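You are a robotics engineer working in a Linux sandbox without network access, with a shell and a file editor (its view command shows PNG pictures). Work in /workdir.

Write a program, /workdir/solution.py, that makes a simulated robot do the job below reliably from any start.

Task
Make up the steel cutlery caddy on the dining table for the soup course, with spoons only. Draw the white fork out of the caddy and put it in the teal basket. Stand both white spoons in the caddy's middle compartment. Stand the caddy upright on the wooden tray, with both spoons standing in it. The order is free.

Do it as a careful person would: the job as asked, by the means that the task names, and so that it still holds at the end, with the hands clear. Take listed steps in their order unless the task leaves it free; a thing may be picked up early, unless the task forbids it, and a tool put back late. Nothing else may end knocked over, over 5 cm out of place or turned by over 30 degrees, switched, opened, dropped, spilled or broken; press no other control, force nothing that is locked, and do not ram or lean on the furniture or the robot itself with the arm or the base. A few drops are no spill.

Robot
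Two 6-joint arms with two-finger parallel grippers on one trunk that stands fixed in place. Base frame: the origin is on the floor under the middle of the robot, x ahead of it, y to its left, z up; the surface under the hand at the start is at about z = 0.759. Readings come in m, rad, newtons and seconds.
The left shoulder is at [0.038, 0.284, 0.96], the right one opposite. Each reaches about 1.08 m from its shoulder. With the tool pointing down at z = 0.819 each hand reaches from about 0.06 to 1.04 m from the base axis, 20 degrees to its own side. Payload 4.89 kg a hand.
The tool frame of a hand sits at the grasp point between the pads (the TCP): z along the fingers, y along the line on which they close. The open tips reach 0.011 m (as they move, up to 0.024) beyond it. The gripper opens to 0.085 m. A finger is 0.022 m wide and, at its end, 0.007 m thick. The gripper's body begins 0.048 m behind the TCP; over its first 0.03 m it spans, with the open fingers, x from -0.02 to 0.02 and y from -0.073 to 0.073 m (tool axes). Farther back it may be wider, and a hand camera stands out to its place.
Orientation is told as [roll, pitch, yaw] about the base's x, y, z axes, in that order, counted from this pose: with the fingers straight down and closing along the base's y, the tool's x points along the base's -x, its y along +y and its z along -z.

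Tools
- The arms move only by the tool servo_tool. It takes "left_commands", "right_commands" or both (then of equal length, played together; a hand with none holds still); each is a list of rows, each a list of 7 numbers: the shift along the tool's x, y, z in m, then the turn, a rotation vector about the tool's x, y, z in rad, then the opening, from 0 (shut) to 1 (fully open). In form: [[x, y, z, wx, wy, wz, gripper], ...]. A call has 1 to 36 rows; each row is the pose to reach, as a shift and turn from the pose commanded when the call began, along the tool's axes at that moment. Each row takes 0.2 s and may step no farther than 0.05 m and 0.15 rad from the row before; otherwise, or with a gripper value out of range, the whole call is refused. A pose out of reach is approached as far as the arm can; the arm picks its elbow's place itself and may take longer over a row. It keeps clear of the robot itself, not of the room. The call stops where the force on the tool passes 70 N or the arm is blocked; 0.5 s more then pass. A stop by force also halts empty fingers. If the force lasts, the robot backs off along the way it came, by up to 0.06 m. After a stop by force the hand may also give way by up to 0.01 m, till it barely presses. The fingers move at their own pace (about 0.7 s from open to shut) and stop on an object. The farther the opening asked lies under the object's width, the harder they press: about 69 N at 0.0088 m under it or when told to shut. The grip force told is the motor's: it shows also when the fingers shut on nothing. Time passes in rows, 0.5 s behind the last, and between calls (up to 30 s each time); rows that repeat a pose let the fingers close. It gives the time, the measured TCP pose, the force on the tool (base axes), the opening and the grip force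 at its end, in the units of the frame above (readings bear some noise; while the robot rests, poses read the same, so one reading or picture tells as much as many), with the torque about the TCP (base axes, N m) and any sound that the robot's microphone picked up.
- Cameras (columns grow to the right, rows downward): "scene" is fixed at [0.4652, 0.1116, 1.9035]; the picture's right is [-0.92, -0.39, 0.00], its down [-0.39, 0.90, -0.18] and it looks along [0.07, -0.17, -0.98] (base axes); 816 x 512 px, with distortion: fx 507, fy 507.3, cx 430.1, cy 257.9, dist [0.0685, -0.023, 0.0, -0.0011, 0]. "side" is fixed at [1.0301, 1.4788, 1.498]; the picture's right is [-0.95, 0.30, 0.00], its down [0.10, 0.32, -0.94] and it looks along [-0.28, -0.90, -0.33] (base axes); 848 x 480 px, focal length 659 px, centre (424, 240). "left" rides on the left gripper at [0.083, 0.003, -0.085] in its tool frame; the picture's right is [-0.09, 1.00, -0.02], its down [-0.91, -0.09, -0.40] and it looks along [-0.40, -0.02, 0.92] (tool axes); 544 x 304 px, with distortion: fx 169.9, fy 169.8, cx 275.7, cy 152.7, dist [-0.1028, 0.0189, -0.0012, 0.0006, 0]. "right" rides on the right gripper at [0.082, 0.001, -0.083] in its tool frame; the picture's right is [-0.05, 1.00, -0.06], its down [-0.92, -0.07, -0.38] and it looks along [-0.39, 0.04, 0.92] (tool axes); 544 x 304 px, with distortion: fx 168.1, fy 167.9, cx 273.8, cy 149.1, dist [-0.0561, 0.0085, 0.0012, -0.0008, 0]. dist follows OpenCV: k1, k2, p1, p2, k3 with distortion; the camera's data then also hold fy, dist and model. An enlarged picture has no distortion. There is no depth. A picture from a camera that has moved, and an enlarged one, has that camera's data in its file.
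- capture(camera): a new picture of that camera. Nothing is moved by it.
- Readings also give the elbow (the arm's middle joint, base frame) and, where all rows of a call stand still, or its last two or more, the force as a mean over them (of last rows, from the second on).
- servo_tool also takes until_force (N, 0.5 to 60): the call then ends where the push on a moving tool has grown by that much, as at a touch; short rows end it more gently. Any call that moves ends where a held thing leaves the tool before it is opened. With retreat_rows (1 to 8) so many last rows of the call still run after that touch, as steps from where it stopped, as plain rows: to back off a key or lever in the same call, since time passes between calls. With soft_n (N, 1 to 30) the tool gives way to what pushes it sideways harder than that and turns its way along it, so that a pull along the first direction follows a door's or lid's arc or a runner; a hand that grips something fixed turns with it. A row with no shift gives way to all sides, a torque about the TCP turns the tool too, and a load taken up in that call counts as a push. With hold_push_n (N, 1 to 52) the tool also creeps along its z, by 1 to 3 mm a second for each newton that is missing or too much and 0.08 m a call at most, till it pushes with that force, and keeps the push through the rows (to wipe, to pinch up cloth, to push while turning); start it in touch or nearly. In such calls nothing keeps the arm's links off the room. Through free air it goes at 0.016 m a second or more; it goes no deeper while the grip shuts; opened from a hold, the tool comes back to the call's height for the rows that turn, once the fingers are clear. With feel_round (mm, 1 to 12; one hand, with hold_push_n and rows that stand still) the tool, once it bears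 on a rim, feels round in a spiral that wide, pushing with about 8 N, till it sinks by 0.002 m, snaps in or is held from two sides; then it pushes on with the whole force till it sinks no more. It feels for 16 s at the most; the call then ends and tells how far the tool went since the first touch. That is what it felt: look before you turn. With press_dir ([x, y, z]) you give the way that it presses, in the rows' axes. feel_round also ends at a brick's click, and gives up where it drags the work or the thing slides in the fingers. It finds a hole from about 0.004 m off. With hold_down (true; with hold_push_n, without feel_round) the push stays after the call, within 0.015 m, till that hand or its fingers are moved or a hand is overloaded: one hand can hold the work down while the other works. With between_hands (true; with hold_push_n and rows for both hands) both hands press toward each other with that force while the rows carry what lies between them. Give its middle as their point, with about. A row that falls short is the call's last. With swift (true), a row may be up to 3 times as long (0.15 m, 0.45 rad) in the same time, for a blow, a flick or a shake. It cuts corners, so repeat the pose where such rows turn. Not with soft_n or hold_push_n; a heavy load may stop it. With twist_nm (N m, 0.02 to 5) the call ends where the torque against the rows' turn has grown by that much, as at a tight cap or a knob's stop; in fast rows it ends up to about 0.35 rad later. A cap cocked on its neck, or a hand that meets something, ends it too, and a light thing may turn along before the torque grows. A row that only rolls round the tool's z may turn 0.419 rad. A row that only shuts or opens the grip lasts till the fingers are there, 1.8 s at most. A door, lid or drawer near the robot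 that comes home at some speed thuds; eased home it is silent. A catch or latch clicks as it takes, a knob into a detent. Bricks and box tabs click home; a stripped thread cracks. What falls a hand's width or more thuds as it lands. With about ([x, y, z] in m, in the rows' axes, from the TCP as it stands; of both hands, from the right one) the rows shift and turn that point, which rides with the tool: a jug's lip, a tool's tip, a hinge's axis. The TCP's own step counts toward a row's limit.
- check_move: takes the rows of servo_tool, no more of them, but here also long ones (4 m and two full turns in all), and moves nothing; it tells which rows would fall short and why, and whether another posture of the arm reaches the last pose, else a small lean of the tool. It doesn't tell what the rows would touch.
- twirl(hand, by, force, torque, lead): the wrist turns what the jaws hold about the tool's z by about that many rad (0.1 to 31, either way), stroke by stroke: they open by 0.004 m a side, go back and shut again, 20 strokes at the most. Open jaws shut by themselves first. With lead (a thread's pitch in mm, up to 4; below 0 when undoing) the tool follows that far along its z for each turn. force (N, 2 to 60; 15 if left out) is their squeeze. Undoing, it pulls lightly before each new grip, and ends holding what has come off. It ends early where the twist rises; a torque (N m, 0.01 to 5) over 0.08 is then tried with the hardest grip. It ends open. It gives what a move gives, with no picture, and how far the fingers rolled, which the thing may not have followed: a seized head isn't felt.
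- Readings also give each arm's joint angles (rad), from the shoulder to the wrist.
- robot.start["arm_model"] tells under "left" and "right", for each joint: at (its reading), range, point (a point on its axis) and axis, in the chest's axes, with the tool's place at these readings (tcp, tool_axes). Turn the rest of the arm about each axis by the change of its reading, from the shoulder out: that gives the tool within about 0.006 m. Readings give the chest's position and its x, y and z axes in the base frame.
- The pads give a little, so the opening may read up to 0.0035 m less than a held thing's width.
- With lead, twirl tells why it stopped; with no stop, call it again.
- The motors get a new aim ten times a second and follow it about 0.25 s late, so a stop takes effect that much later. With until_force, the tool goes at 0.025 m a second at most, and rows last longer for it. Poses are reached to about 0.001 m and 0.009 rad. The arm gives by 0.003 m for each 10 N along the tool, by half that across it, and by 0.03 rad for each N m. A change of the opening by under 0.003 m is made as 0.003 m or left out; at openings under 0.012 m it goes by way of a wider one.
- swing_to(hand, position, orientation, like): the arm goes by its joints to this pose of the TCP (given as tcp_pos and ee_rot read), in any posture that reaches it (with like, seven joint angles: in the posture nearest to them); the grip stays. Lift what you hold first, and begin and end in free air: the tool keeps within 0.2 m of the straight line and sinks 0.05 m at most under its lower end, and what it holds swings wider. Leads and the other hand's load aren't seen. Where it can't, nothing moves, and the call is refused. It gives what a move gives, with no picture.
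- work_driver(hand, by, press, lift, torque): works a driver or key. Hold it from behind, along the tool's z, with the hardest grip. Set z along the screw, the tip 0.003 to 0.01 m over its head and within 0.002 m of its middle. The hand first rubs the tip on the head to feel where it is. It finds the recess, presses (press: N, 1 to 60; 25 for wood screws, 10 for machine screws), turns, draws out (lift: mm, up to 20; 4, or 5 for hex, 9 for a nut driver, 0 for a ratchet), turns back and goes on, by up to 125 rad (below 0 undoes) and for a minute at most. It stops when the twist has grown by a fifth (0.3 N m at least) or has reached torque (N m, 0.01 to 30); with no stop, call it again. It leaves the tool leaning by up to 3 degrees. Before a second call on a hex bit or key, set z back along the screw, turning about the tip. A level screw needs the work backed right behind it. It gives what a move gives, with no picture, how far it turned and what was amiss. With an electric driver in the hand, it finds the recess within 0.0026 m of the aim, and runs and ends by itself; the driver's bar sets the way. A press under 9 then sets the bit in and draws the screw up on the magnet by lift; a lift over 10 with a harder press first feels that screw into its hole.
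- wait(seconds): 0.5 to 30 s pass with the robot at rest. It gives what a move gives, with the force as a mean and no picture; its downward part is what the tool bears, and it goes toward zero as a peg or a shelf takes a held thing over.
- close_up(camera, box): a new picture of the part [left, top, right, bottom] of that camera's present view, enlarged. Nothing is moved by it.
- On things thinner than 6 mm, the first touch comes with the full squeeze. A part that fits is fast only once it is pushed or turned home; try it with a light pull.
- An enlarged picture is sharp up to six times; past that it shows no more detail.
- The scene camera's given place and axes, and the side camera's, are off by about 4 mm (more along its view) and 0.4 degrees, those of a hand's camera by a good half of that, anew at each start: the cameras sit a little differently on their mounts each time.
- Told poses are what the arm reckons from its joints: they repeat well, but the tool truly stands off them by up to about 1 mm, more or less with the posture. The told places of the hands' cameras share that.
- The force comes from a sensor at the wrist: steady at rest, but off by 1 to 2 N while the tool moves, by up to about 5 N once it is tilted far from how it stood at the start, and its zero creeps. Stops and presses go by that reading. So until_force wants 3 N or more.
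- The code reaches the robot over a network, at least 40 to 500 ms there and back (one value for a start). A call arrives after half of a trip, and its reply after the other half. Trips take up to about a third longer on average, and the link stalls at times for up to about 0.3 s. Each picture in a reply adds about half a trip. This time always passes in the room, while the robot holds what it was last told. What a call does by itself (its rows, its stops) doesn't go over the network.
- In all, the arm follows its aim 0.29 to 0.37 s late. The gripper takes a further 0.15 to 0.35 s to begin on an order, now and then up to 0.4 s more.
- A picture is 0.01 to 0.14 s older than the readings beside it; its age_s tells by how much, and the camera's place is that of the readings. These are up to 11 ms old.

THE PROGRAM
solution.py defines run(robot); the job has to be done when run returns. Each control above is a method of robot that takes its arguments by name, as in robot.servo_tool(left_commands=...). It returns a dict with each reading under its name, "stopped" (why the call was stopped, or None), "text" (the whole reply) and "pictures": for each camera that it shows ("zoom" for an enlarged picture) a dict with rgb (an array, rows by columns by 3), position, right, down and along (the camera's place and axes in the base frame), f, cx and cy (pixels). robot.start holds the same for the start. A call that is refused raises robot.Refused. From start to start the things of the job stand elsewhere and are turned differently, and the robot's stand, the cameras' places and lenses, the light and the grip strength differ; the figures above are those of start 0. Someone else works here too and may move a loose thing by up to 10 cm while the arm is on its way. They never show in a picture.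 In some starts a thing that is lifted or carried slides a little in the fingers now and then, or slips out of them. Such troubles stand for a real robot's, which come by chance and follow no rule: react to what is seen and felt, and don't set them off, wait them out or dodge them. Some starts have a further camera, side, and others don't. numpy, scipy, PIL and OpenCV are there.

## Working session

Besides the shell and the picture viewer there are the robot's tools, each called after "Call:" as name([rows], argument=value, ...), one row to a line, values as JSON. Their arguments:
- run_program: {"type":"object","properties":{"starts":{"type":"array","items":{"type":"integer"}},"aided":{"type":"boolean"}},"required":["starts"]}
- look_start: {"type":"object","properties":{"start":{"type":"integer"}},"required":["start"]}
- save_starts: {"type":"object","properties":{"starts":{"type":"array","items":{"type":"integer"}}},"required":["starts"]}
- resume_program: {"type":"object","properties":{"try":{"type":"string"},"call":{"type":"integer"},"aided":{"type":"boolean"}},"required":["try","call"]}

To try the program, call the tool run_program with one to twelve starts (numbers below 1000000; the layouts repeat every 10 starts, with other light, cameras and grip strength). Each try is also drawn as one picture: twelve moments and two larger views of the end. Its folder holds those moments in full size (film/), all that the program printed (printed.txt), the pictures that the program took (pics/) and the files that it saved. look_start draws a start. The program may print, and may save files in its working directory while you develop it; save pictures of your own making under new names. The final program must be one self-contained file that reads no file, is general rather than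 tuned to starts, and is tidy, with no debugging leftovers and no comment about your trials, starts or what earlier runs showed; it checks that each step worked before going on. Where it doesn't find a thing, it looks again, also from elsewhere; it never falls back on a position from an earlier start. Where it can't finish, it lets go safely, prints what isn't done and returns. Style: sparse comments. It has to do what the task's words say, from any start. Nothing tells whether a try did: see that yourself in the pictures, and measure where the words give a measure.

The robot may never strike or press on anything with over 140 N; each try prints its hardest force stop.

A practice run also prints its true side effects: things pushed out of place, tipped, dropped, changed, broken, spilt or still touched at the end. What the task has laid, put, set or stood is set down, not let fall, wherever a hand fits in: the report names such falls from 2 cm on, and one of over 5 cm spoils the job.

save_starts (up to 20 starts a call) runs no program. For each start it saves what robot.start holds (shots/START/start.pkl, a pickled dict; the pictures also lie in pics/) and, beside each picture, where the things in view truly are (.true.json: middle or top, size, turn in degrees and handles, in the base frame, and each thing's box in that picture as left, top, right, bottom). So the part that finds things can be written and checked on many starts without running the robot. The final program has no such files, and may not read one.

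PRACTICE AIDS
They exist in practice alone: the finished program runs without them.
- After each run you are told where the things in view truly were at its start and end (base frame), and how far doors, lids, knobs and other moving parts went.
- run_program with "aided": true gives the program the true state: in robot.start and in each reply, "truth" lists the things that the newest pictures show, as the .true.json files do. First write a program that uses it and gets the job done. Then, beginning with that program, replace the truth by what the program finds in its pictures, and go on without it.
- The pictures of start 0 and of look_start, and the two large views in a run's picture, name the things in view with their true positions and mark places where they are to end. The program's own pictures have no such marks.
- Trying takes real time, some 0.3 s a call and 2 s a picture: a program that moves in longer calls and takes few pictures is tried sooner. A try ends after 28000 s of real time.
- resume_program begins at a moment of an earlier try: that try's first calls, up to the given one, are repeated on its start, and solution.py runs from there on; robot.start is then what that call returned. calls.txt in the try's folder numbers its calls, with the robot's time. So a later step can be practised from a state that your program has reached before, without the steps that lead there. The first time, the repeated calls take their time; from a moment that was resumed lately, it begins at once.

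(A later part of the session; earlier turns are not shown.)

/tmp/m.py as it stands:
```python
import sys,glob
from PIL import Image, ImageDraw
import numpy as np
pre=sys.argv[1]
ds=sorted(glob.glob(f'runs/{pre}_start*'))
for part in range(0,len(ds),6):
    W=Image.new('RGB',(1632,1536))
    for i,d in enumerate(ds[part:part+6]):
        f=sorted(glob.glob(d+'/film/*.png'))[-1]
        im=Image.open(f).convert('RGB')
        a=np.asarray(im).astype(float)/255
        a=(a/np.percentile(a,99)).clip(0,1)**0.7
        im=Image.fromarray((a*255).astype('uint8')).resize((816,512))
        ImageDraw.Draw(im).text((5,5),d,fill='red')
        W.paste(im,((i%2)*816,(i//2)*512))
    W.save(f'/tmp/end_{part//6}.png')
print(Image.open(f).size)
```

View /tmp/end_0.png

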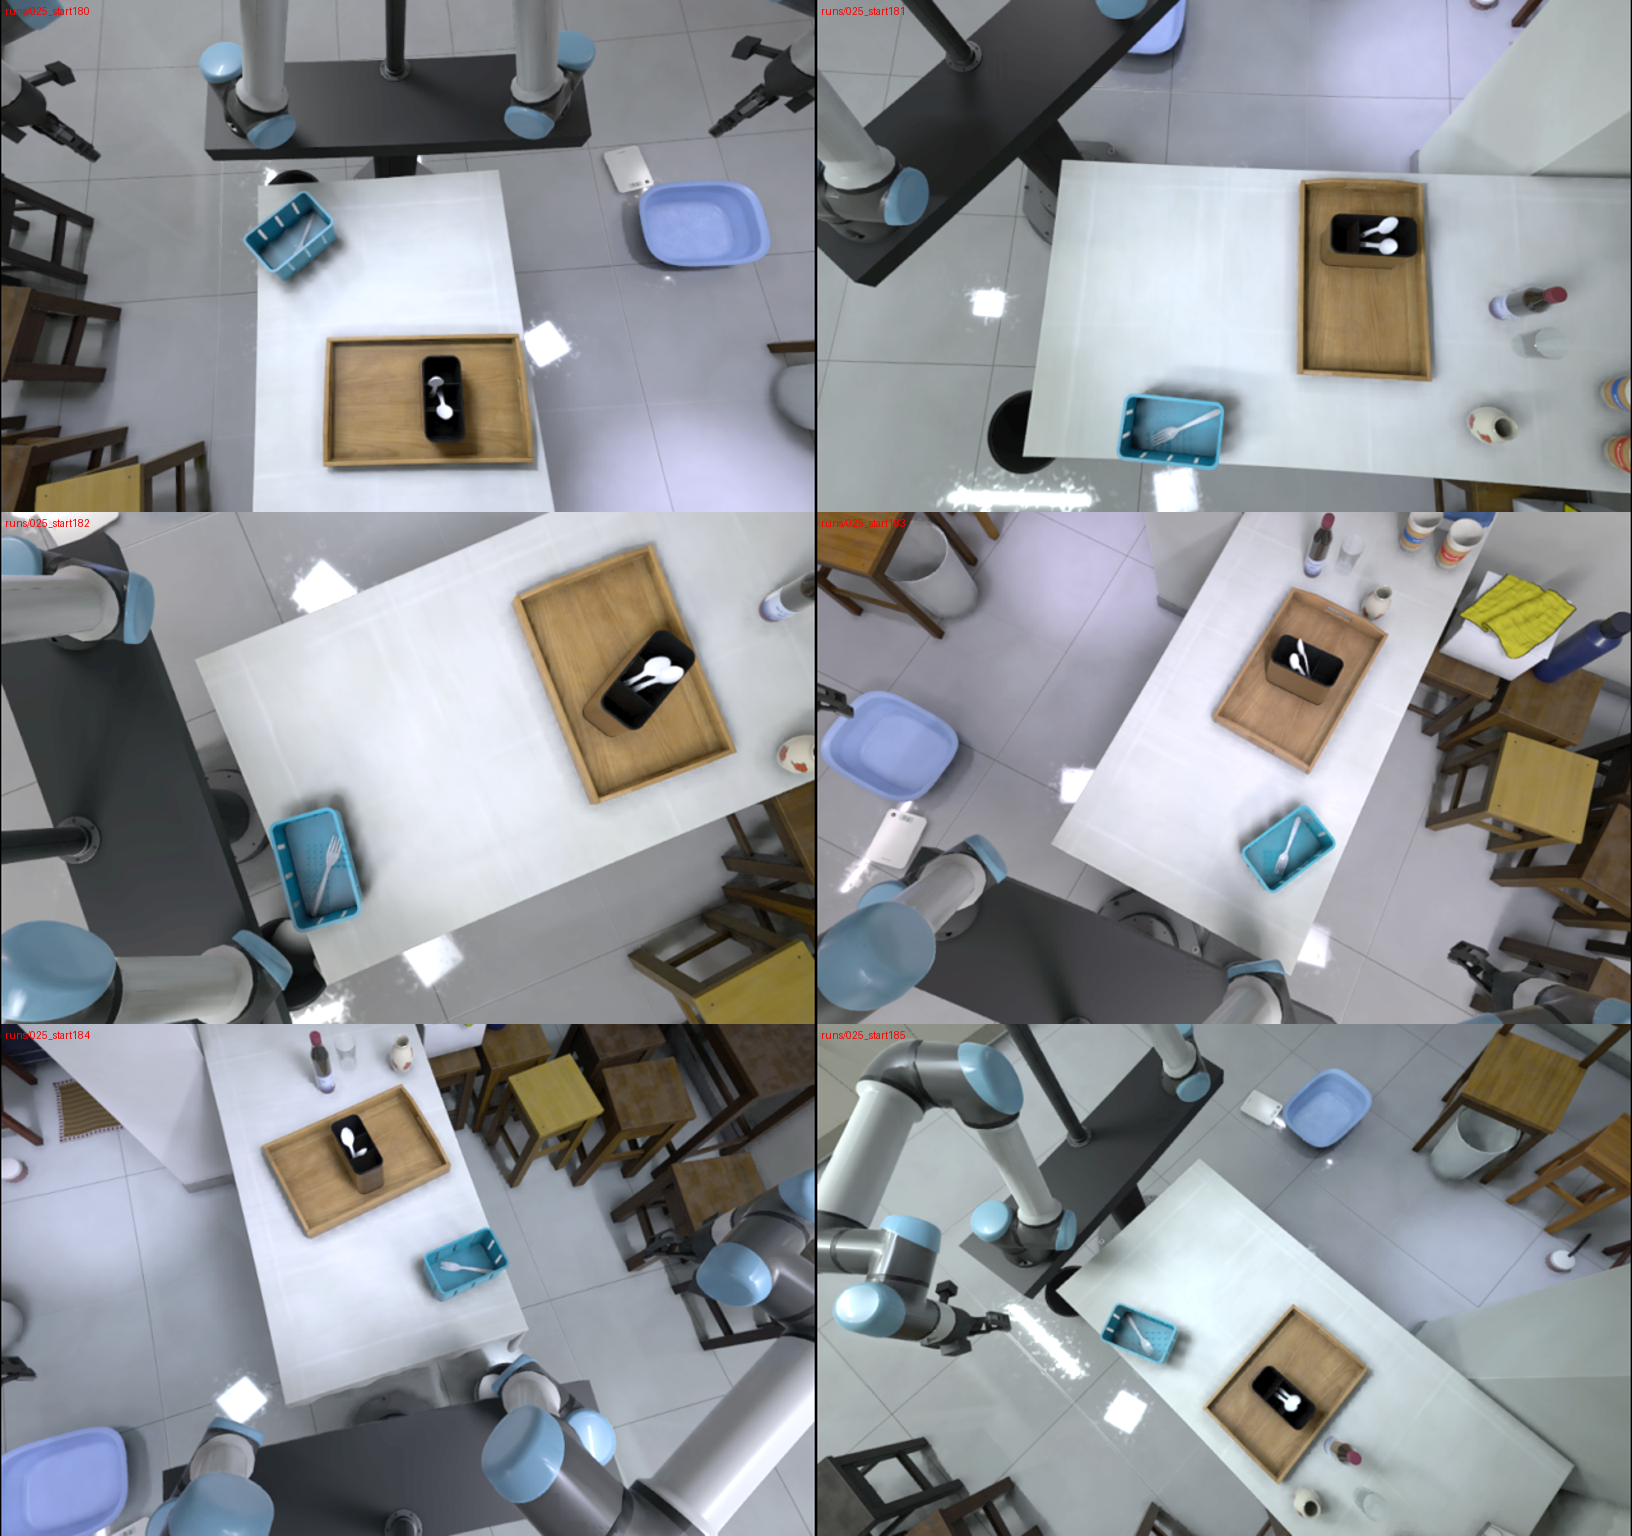

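View /tmp/end_1.png

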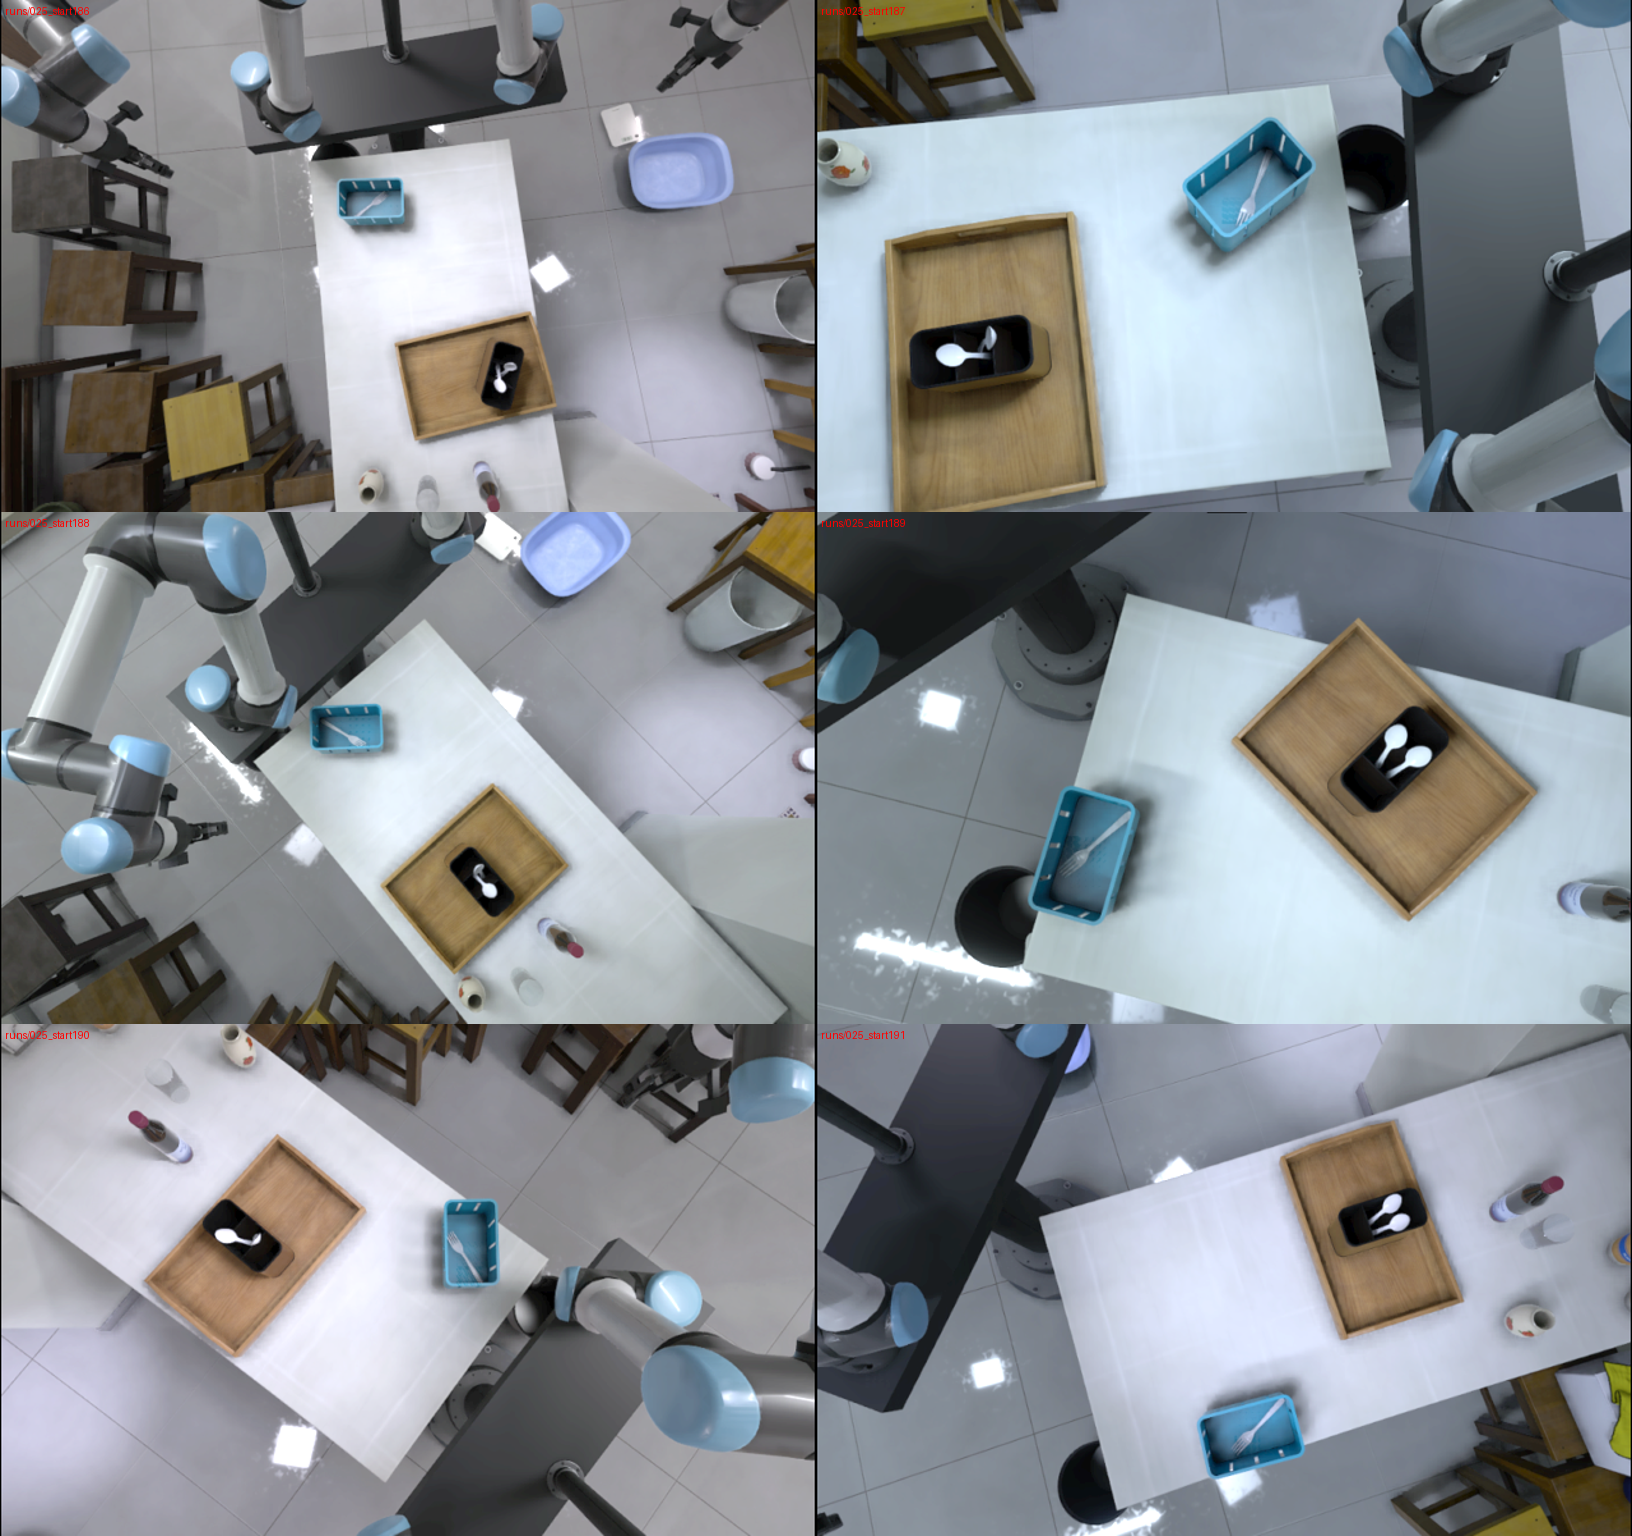

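Call:
run_program(starts=[2000,2111,2222,2333,2444,2555,2666,2777,2888,2999,3103,3207])

```text
start 2000: the program ran to its end; ended at 366 s after 192 calls; force stops 0; side effects: none; picture: runs/026_start2000/film.png
truly, at the start (base frame, m): plastic fork middle [0.586, -0.031, 0.847], turned -11.0 degrees; slotted basket middle [0.442, -0.295, 0.817], turned 130.0 degrees; plastic spoon middle [0.293, -0.051, 0.765], turned -99.0 degrees; middle caddy compartment top [0.596, 0.03, 0.769], turned -116.0 degrees; plastic spoon middle [0.419, 0.171, 0.765], turned -139.0 degrees; cutlery caddy middle [0.596, 0.03, 0.822], turned -116.0 degrees; tray top [0.861, 0.034, 0.768], turned 89.0 degrees
truly, at the end (base frame, m): plastic fork middle [0.427, -0.279, 0.769], turned -19.0 degrees; slotted basket middle [0.441, -0.294, 0.817], turned 130.0 degrees; plastic spoon middle [0.872, 0.03, 0.849], turned -8.0 degrees; middle caddy compartment top [0.865, 0.033, 0.777], turned -1.0 degrees; plastic spoon middle [0.857, 0.017, 0.849], turned 179.0 degrees; cutlery caddy middle [0.865, 0.033, 0.83], turned -1.0 degrees; tray top [0.861, 0.034, 0.768], turned 89.0 degrees
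Done.

start 2111: the program ran to its end; ended at 378 s after 195 calls; force stops 0; side effects: none; picture: runs/026_start2111/film.png
truly, at the start (base frame, m): plastic fork middle [0.849, -0.08, 0.848], turned -43.0 degrees; slotted basket middle [0.925, -0.308, 0.817], turned -144.0 degrees; plastic spoon middle [0.522, -0.045, 0.765], turned 142.0 degrees; middle caddy compartment top [0.874, -0.023, 0.769], turned -134.0 degrees; plastic spoon middle [0.701, 0.097, 0.765], turned 136.0 degrees; cutlery caddy middle [0.874, -0.023, 0.822], turned -134.0 degrees; tray top [1.022, 0.229, 0.769], turned -51.0 degrees
truly, at the end (base frame, m): plastic fork middle [0.942, -0.294, 0.77], turned -114.0 degrees; slotted basket middle [0.925, -0.308, 0.817], turned -144.0 degrees; plastic spoon middle [1.001, 0.272, 0.852], turned 36.0 degrees; middle caddy compartment top [0.98, 0.283, 0.779], turned -141.0 degrees; plastic spoon middle [0.984, 0.29, 0.85], turned 42.0 degrees; cutlery caddy middle [0.98, 0.283, 0.832], turned -141.0 degrees; tray top [1.022, 0.229, 0.769], turned -51.0 degrees
Done.

start 2222: the program ran to its end; ended at 359 s after 185 calls; force stops 0; side effects: none; picture: runs/026_start2222/film.png
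truly, at the start (base frame, m): plastic fork middle [0.81, -0.191, 0.851], turned 70.0 degrees; slotted basket middle [0.331, -0.214, 0.82], turned 85.0 degrees; plastic spoon middle [0.551, -0.154, 0.768], turned 89.0 degrees; middle caddy compartment top [0.748, -0.19, 0.772], turned -21.0 degrees; plastic spoon middle [0.495, 0.061, 0.768], turned -133.0 degrees; cutlery caddy middle [0.748, -0.19, 0.825], turned -21.0 degrees; tray top [1.022, -0.074, 0.771], turned -90.0 degrees
truly, at the end (base frame, m): plastic fork middle [0.326, -0.237, 0.772], turned 50.0 degrees; slotted basket middle [0.331, -0.214, 0.82], turned 85.0 degrees; plastic spoon middle [1.017, -0.094, 0.852], turned 180.0 degrees; middle caddy compartment top [1.024, -0.109, 0.78], turned 0.0 degrees; plastic spoon middle [1.032, -0.109, 0.852], turned 0.0 degrees; cutlery caddy middle [1.024, -0.109, 0.833], turned 0.0 degrees; tray top [1.022, -0.074, 0.771], turned -90.0 degrees
Done.

start 2333: the program ran to its end; ended at 363 s after 204 calls; force stops 0; side effects: none; picture: runs/026_start2333/film.png
truly, at the start (base frame, m): plastic fork middle [0.675, 0.169, 0.843], turned -98.0 degrees; slotted basket middle [0.488, -0.309, 0.813], turned 147.0 degrees; plastic spoon middle [0.564, -0.161, 0.761], turned 169.0 degrees; middle caddy compartment top [0.736, 0.176, 0.765], turned 170.0 degrees; plastic spoon middle [0.423, 0.044, 0.761], turned -115.0 degrees; cutlery caddy middle [0.736, 0.176, 0.818], turned 170.0 degrees; tray top [0.97, -0.19, 0.764], turned 171.0 degrees
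truly, at the end (base frame, m): plastic fork middle [0.509, -0.32, 0.766], turned 175.0 degrees; slotted basket middle [0.489, -0.309, 0.813], turned 147.0 degrees; plastic spoon middle [0.894, -0.184, 0.845], turned -116.0 degrees; middle caddy compartment top [0.9, -0.178, 0.774], turned 81.0 degrees; plastic spoon middle [0.918, -0.191, 0.847], turned -87.0 degrees; cutlery caddy middle [0.9, -0.178, 0.827], turned 81.0 degrees; tray top [0.97, -0.19, 0.764], turned 171.0 degrees
Done.

start 2444: the program ran to its end; ended at 383 s after 186 calls; force stops 0; side effects: none; picture: runs/026_start2444/film.png
truly, at the start (base frame, m): plastic fork middle [0.709, -0.155, 0.851], turned 18.0 degrees; slotted basket middle [0.528, -0.293, 0.82], turned 104.0 degrees; plastic spoon middle [0.473, 0.044, 0.769], turned -81.0 degrees; middle caddy compartment top [0.671, -0.106, 0.772], turned -72.0 degrees; plastic spoon middle [0.333, 0.13, 0.769], turned 60.0 degrees; cutlery caddy middle [0.671, -0.106, 0.825], turned -72.0 degrees; tray top [0.939, -0.056, 0.772], turned -73.0 degrees
truly, at the end (base frame, m): plastic fork middle [0.532, -0.316, 0.773], turned 69.0 degrees; slotted basket middle [0.527, -0.294, 0.82], turned 104.0 degrees; plastic spoon middle [0.925, -0.043, 0.854], turned -164.0 degrees; middle caddy compartment top [0.941, -0.056, 0.781], turned -163.0 degrees; plastic spoon middle [0.958, -0.049, 0.857], turned 15.0 degrees; cutlery caddy middle [0.941, -0.056, 0.834], turned -163.0 degrees; tray top [0.939, -0.056, 0.772], turned -73.0 degrees
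Done.

start 2555: the program ran to its end; ended at 554 s after 262 calls; force stops 0; side effects: none; picture: runs/026_start2555/film.png
truly, at the start (base frame, m): plastic fork middle [0.635, -0.277, 0.844], turned -53.0 degrees; slotted basket middle [0.559, -0.426, 0.813], turned 15.0 degrees; plastic spoon middle [0.658, 0.089, 0.761], turned -48.0 degrees; plastic spoon middle [0.382, 0.142, 0.761], turned 69.0 degrees; cutlery caddy middle [0.669, -0.225, 0.818], turned -143.0 degrees; tray top [1.02, -0.283, 0.764], turned 84.0 degrees
truly, at the end (base frame, m): plastic fork middle [0.536, -0.43, 0.765], turned -18.0 degrees; slotted basket middle [0.559, -0.426, 0.813], turned 15.0 degrees; plastic spoon middle [1.0, -0.275, 0.839], turned 43.0 degrees; middle caddy compartment top [0.997, -0.273, 0.773], turned 175.0 degrees; plastic spoon middle [1.004, -0.286, 0.845], turned -9.0 degrees; cutlery caddy middle [0.997, -0.273, 0.826], turned 175.0 degrees; tray top [1.02, -0.283, 0.764], turned 84.0 degrees
Looking again: the right arm did not get through: stopped in row 15 (right hand): the held thing left the tool; the commanded pose is now the measured one.
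Looking again: the spoon has slipped out of the fingers.
Done.

start 2666: the program ran to its end; ended at 350 s after 187 calls; force stops 0; side effects: none; picture: runs/026_start2666/film.png
truly, at the start (base frame, m): plastic fork middle [0.733, -0.066, 0.855], turned 118.0 degrees; slotted basket middle [0.427, -0.164, 0.825], turned 80.0 degrees; plastic spoon middle [0.756, 0.093, 0.773], turned -149.0 degrees; middle caddy compartment top [0.692, -0.103, 0.777], turned 22.0 degrees; plastic spoon middle [0.495, 0.227, 0.773], turned 65.0 degrees; cutlery caddy middle [0.692, -0.103, 0.83], turned 22.0 degrees; tray top [1.029, 0.056, 0.777], turned -87.0 degrees
truly, at the end (base frame, m): plastic fork middle [0.428, -0.183, 0.778], turned 111.0 degrees; slotted basket middle [0.427, -0.164, 0.825], turned 80.0 degrees; plastic spoon middle [1.031, 0.152, 0.858], turned 154.0 degrees; middle caddy compartment top [1.031, 0.135, 0.787], turned -27.0 degrees; plastic spoon middle [1.039, 0.135, 0.858], turned -27.0 degrees; cutlery caddy middle [1.031, 0.135, 0.84], turned -27.0 degrees; tray top [1.029, 0.056, 0.777], turned -87.0 degrees
Done.

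start 2777: the program ran to its end; ended at 429 s after 224 calls; force stops 0; side effects: none; picture: runs/026_start2777/film.png
truly, at the start (base frame, m): plastic fork middle [0.676, 0.077, 0.853], turned 85.0 degrees; slotted basket middle [0.468, -0.148, 0.822], turned 40.0 degrees; plastic spoon middle [0.567, 0.251, 0.77], turned -92.0 degrees; plastic spoon middle [0.332, 0.205, 0.77], turned -86.0 degrees; cutlery caddy middle [0.616, 0.062, 0.827], turned -5.0 degrees; tray top [0.898, 0.152, 0.774], turned 100.0 degrees
truly, at the end (base frame, m): plastic fork middle [0.45, -0.164, 0.775], turned 73.0 degrees; slotted basket middle [0.468, -0.149, 0.822], turned 40.0 degrees; plastic spoon middle [0.909, 0.152, 0.855], turned 10.0 degrees; middle caddy compartment top [0.902, 0.151, 0.783], turned 10.0 degrees; plastic spoon middle [0.892, 0.164, 0.855], turned -169.0 degrees; cutlery caddy middle [0.902, 0.151, 0.836], turned 10.0 degrees; tray top [0.898, 0.152, 0.774], turned 100.0 degrees
Done.

start 2888: the program ran to its end; ended at 452 s after 227 calls; force stops 0; side effects: none; picture: runs/026_start2888/film.png
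truly, at the start (base frame, m): plastic fork middle [0.559, -0.409, 0.855], turned -81.0 degrees; slotted basket middle [0.346, -0.232, 0.824], turned -132.0 degrees; plastic spoon middle [0.542, 0.011, 0.772], turned 14.0 degrees; middle caddy compartment top [0.613, -0.38, 0.776], turned -172.0 degrees; plastic spoon middle [0.339, -0.022, 0.772], turned -112.0 degrees; cutlery caddy middle [0.613, -0.38, 0.829], turned -172.0 degrees; tray top [0.907, -0.264, 0.775], turned 87.0 degrees
truly, at the end (base frame, m): plastic fork middle [0.329, -0.25, 0.776], turned 15.0 degrees; slotted basket middle [0.346, -0.232, 0.824], turned -132.0 degrees; plastic spoon middle [0.913, -0.298, 0.856], turned -5.0 degrees; middle caddy compartment top [0.905, -0.297, 0.785], turned 177.0 degrees; plastic spoon middle [0.897, -0.312, 0.856], turned 176.0 degrees; cutlery caddy middle [0.905, -0.297, 0.838], turned 177.0 degrees; tray top [0.907, -0.264, 0.775], turned 87.0 degrees
Done.

start 2999: the program ran to its end; ended at 396 s after 211 calls; force stops 0; side effects: none; picture: runs/026_start2999/film.png
truly, at the start (base frame, m): plastic fork middle [0.823, -0.189, 0.839], turned -47.0 degrees; slotted basket middle [0.637, -0.21, 0.808], turned -51.0 degrees; plastic spoon middle [0.406, 0.061, 0.756], turned -125.0 degrees; middle caddy compartment top [0.852, -0.134, 0.76], turned -138.0 degrees; plastic spoon middle [0.488, -0.047, 0.756], turned -34.0 degrees; cutlery caddy middle [0.852, -0.134, 0.813], turned -138.0 degrees; tray top [0.81, 0.302, 0.76], turned 8.0 degrees
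truly, at the end (base frame, m): plastic fork middle [0.624, -0.19, 0.761], turned -83.0 degrees; slotted basket middle [0.637, -0.208, 0.808], turned -51.0 degrees; plastic spoon middle [0.801, 0.306, 0.841], turned 107.0 degrees; middle caddy compartment top [0.809, 0.3, 0.769], turned -81.0 degrees; plastic spoon middle [0.828, 0.31, 0.841], turned 91.0 degrees; cutlery caddy middle [0.809, 0.3, 0.822], turned -81.0 degrees; tray top [0.81, 0.302, 0.76], turned 8.0 degrees
Looking again: the spoon has been moved.
Done.

start 3103: the program ran to its end; ended at 382 s after 196 calls; force stops 0; side effects: none; picture: runs/026_start3103/film.png
truly, at the start (base frame, m): plastic fork middle [0.675, 0.169, 0.843], turned -98.0 degrees; slotted basket middle [0.488, -0.309, 0.813], turned 148.0 degrees; plastic spoon middle [0.564, -0.16, 0.761], turned 169.0 degrees; middle caddy compartment top [0.736, 0.177, 0.765], turned 170.0 degrees; plastic spoon middle [0.423, 0.044, 0.761], turned -115.0 degrees; cutlery caddy middle [0.736, 0.177, 0.818], turned 170.0 degrees; tray top [0.971, -0.19, 0.764], turned 171.0 degrees
truly, at the end (base frame, m): plastic fork middle [0.51, -0.323, 0.766], turned 179.0 degrees; slotted basket middle [0.489, -0.309, 0.813], turned 148.0 degrees; plastic spoon middle [0.956, -0.194, 0.851], turned -67.0 degrees; middle caddy compartment top [0.936, -0.187, 0.774], turned 111.0 degrees; plastic spoon middle [0.938, -0.194, 0.846], turned -64.0 degrees; cutlery caddy middle [0.936, -0.187, 0.827], turned 111.0 degrees; tray top [0.971, -0.19, 0.764], turned 171.0 degrees
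Done.

start 3207: the program ran to its end; ended at 649 s after 299 calls; force stops 0; side effects: none; picture: runs/026_start3207/film.png
truly, at the start (base frame, m): plastic fork middle [0.68, 0.068, 0.85], turned 75.0 degrees; slotted basket middle [0.468, -0.148, 0.822], turned 40.0 degrees; plastic spoon middle [0.567, 0.251, 0.77], turned -92.0 degrees; middle caddy compartment top [0.616, 0.062, 0.774], turned -5.0 degrees; plastic spoon middle [0.332, 0.205, 0.77], turned -86.0 degrees; cutlery caddy middle [0.616, 0.062, 0.827], turned -5.0 degrees; tray top [0.898, 0.152, 0.774], turned 100.0 degrees
truly, at the end (base frame, m): plastic fork middle [0.452, -0.164, 0.775], turned 68.0 degrees; slotted basket middle [0.468, -0.148, 0.822], turned 40.0 degrees; plastic spoon middle [0.916, 0.132, 0.855], turned 17.0 degrees; middle caddy compartment top [0.904, 0.155, 0.783], turned 11.0 degrees; plastic spoon middle [0.898, 0.155, 0.847], turned -116.0 degrees; cutlery caddy middle [0.904, 0.155, 0.836], turned 11.0 degrees; tray top [0.898, 0.152, 0.774], turned 100.0 degrees
Looking again: the spoon has slipped out of the fingers.
Done.
```

```bash
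cd /workdir && python3 /tmp/m.py 026; for s in 2555 3207 3103; do ls runs/026_start$s/pics/*.png | tail -8; done
```

```text
(640, 400)
runs/026_start2555/pics/283_zoom.png
runs/026_start2555/pics/289_zoom.png
runs/026_start2555/pics/290_zoom.png
runs/026_start2555/pics/291_zoom.png
runs/026_start2555/pics/292_zoom.png
runs/026_start2555/pics/293_zoom.png
runs/026_start2555/pics/297_zoom.png
runs/026_start2555/pics/300_zoom.png
runs/026_start3207/pics/323_zoom.png
runs/026_start3207/pics/330_zoom.png
runs/026_start3207/pics/331_zoom.png
runs/026_start3207/pics/332_zoom.png
runs/026_start3207/pics/333_zoom.png
runs/026_start3207/pics/334_zoom.png
runs/026_start3207/pics/337_zoom.png
runs/026_start3207/pics/340_zoom.png
runs/026_start3103/pics/210_zoom.png
runs/026_start3103/pics/217_zoom.png
runs/026_start3103/pics/218_zoom.png
runs/026_start3103/pics/219_zoom.png
runs/026_start3103/pics/220_zoom.png
runs/026_start3103/pics/221_zoom.png
runs/026_start3103/pics/224_zoom.png
runs/026_start3103/pics/227_zoom.png
```

View /tmp/end_0.png

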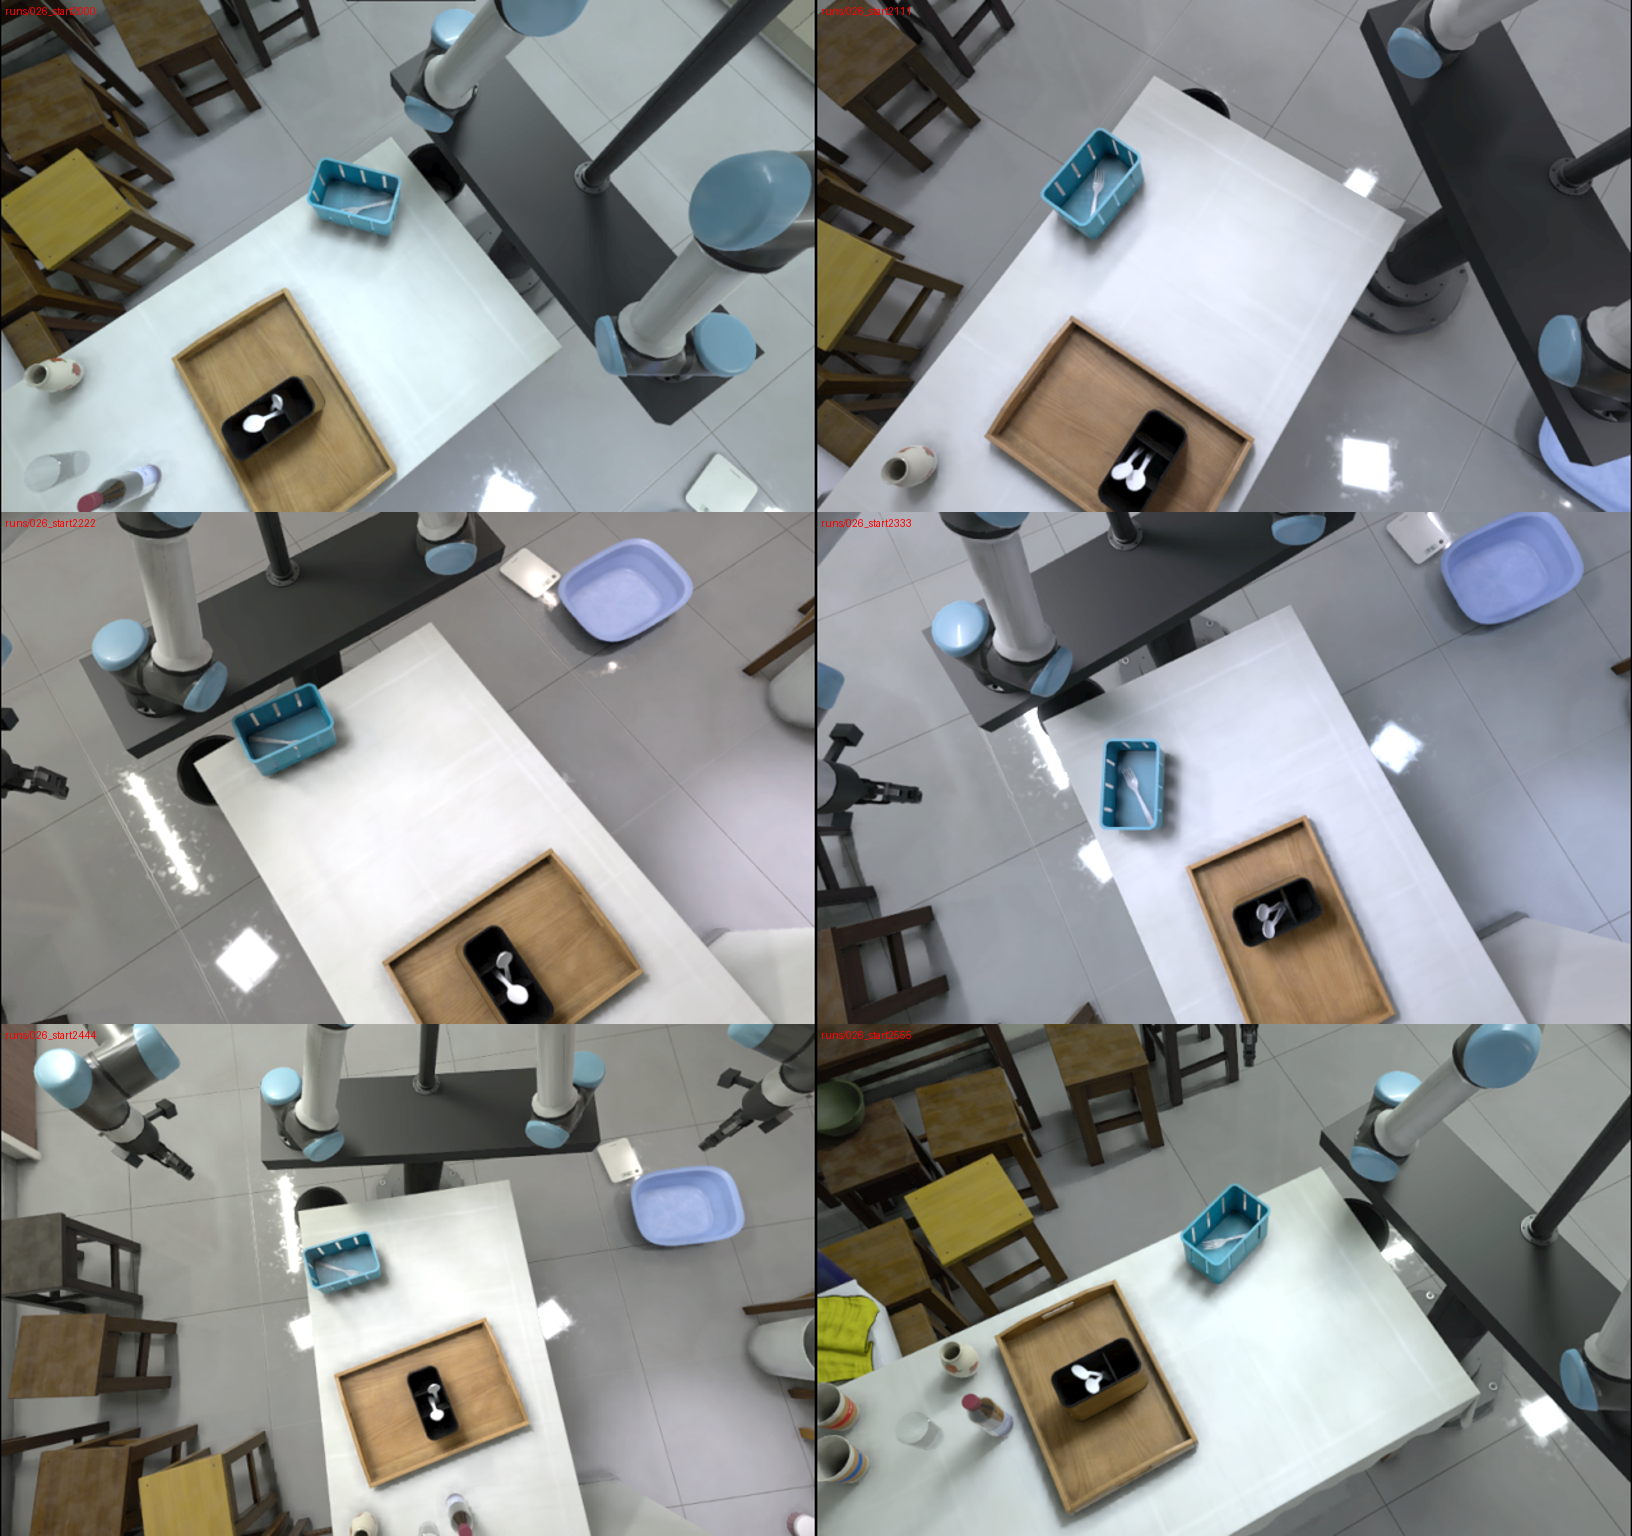

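View /tmp/end_1.png

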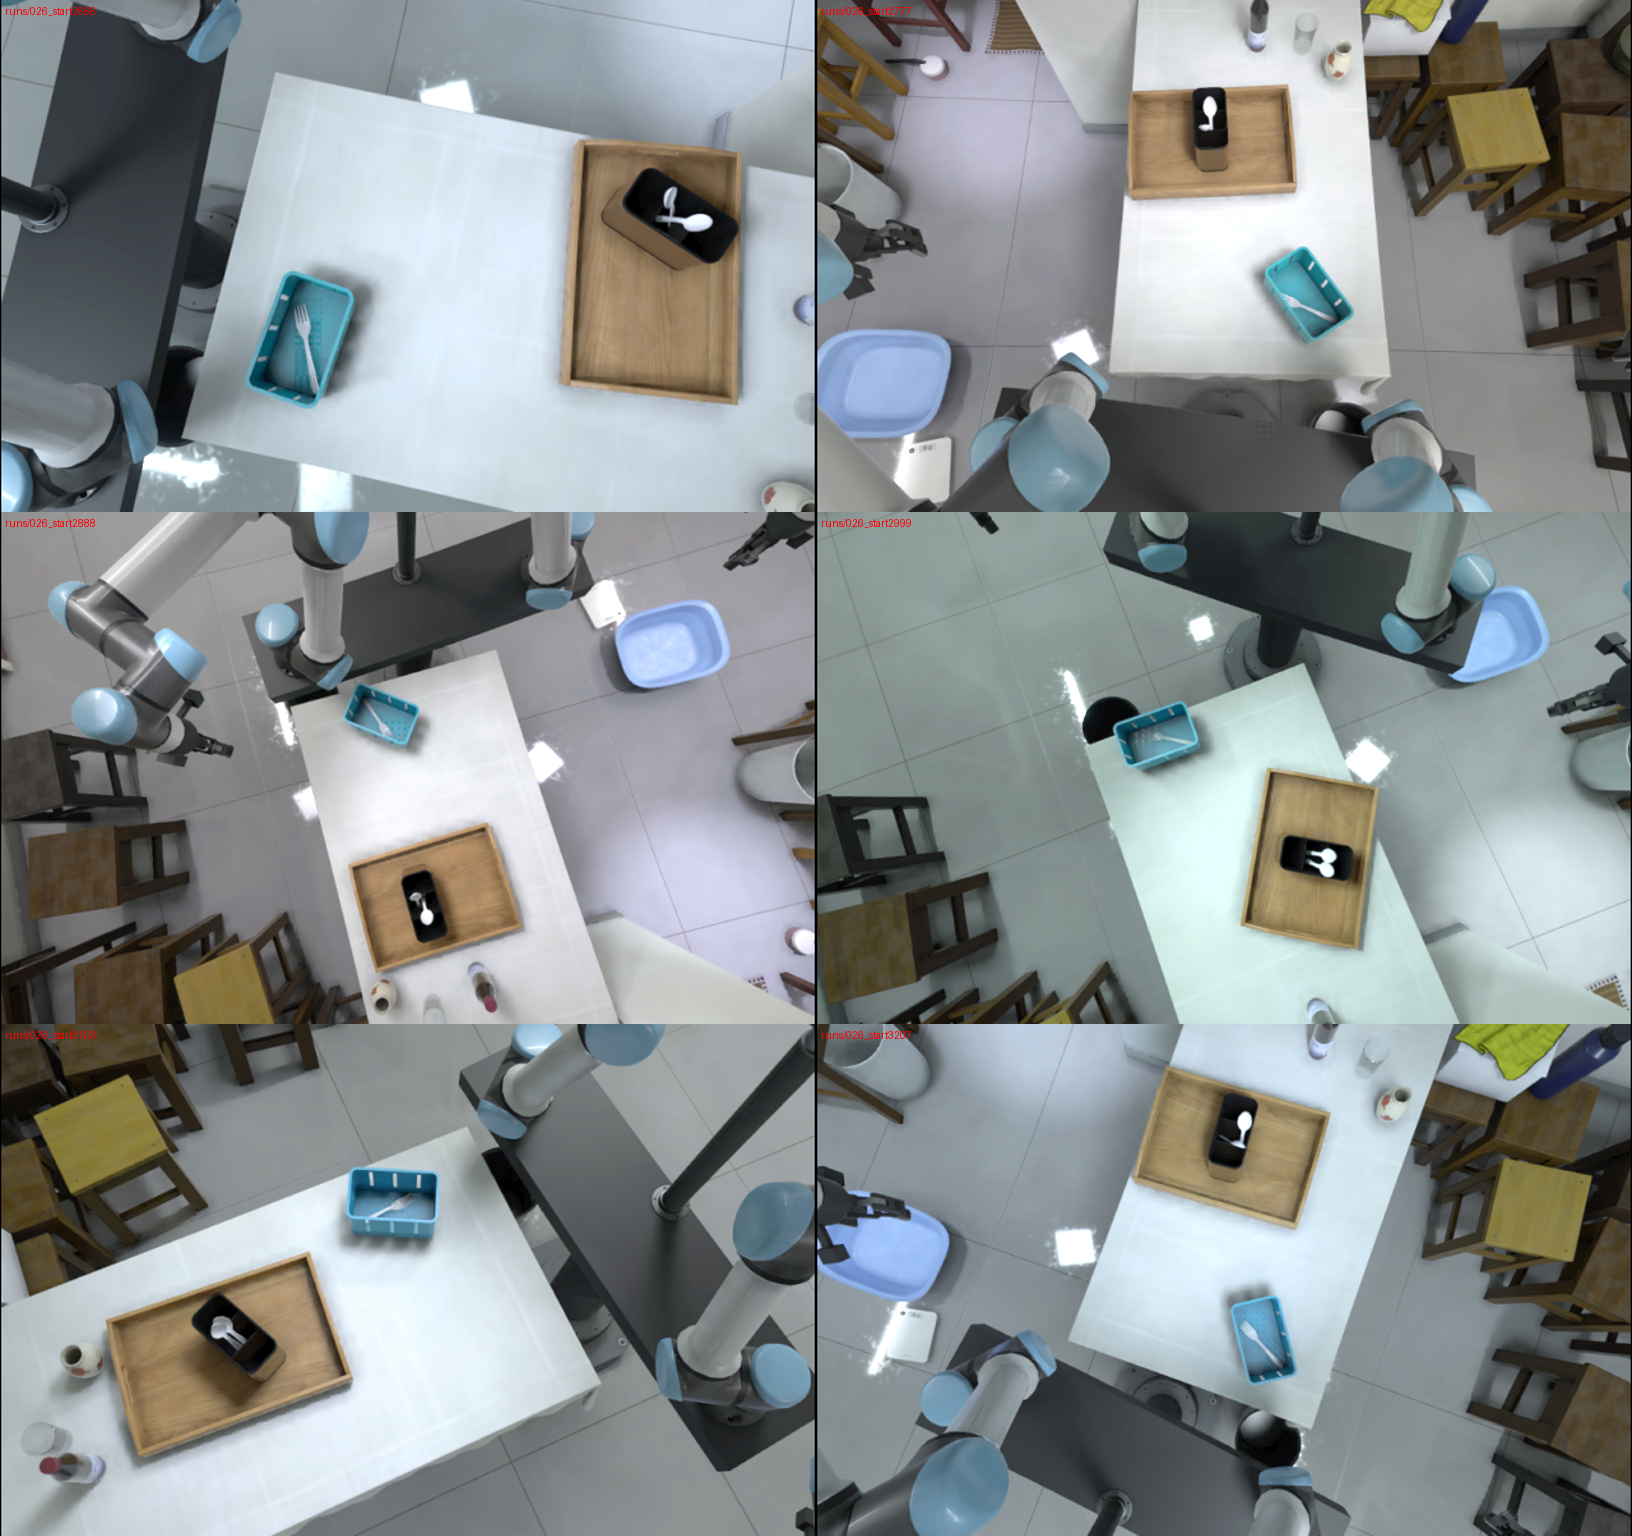

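```bash
cd /workdir && cat > /tmp/z.py <<'E'
import sys,glob
from PIL import Image, ImageDraw
import numpy as np
fs=[]
for s in sys.argv[1:]:
    fs+=sorted(glob.glob(f'runs/026_start{s}/pics/*.png'))[-8:]
W=Image.new('RGB',(1600,400*((len(fs)+3)//4)))
for i,f in enumerate(fs):
    im=Image.open(f).convert('RGB'); im.thumbnail((400,400))
    a=np.asarray(im).astype(float)/255
    a=(a/np.percentile(a,99.7)).clip(0,1)**0.6
    im=Image.fromarray((a*255).astype('uint8'))
    ImageDraw.Draw(im).text((5,5),f[9:],fill='red')
    W.paste(im,((i%4)*400,(i//4)*400))
W.save('/tmp/z.png')
E
python3 /tmp/z.py 2555 3207
```

```text
(no output)
```

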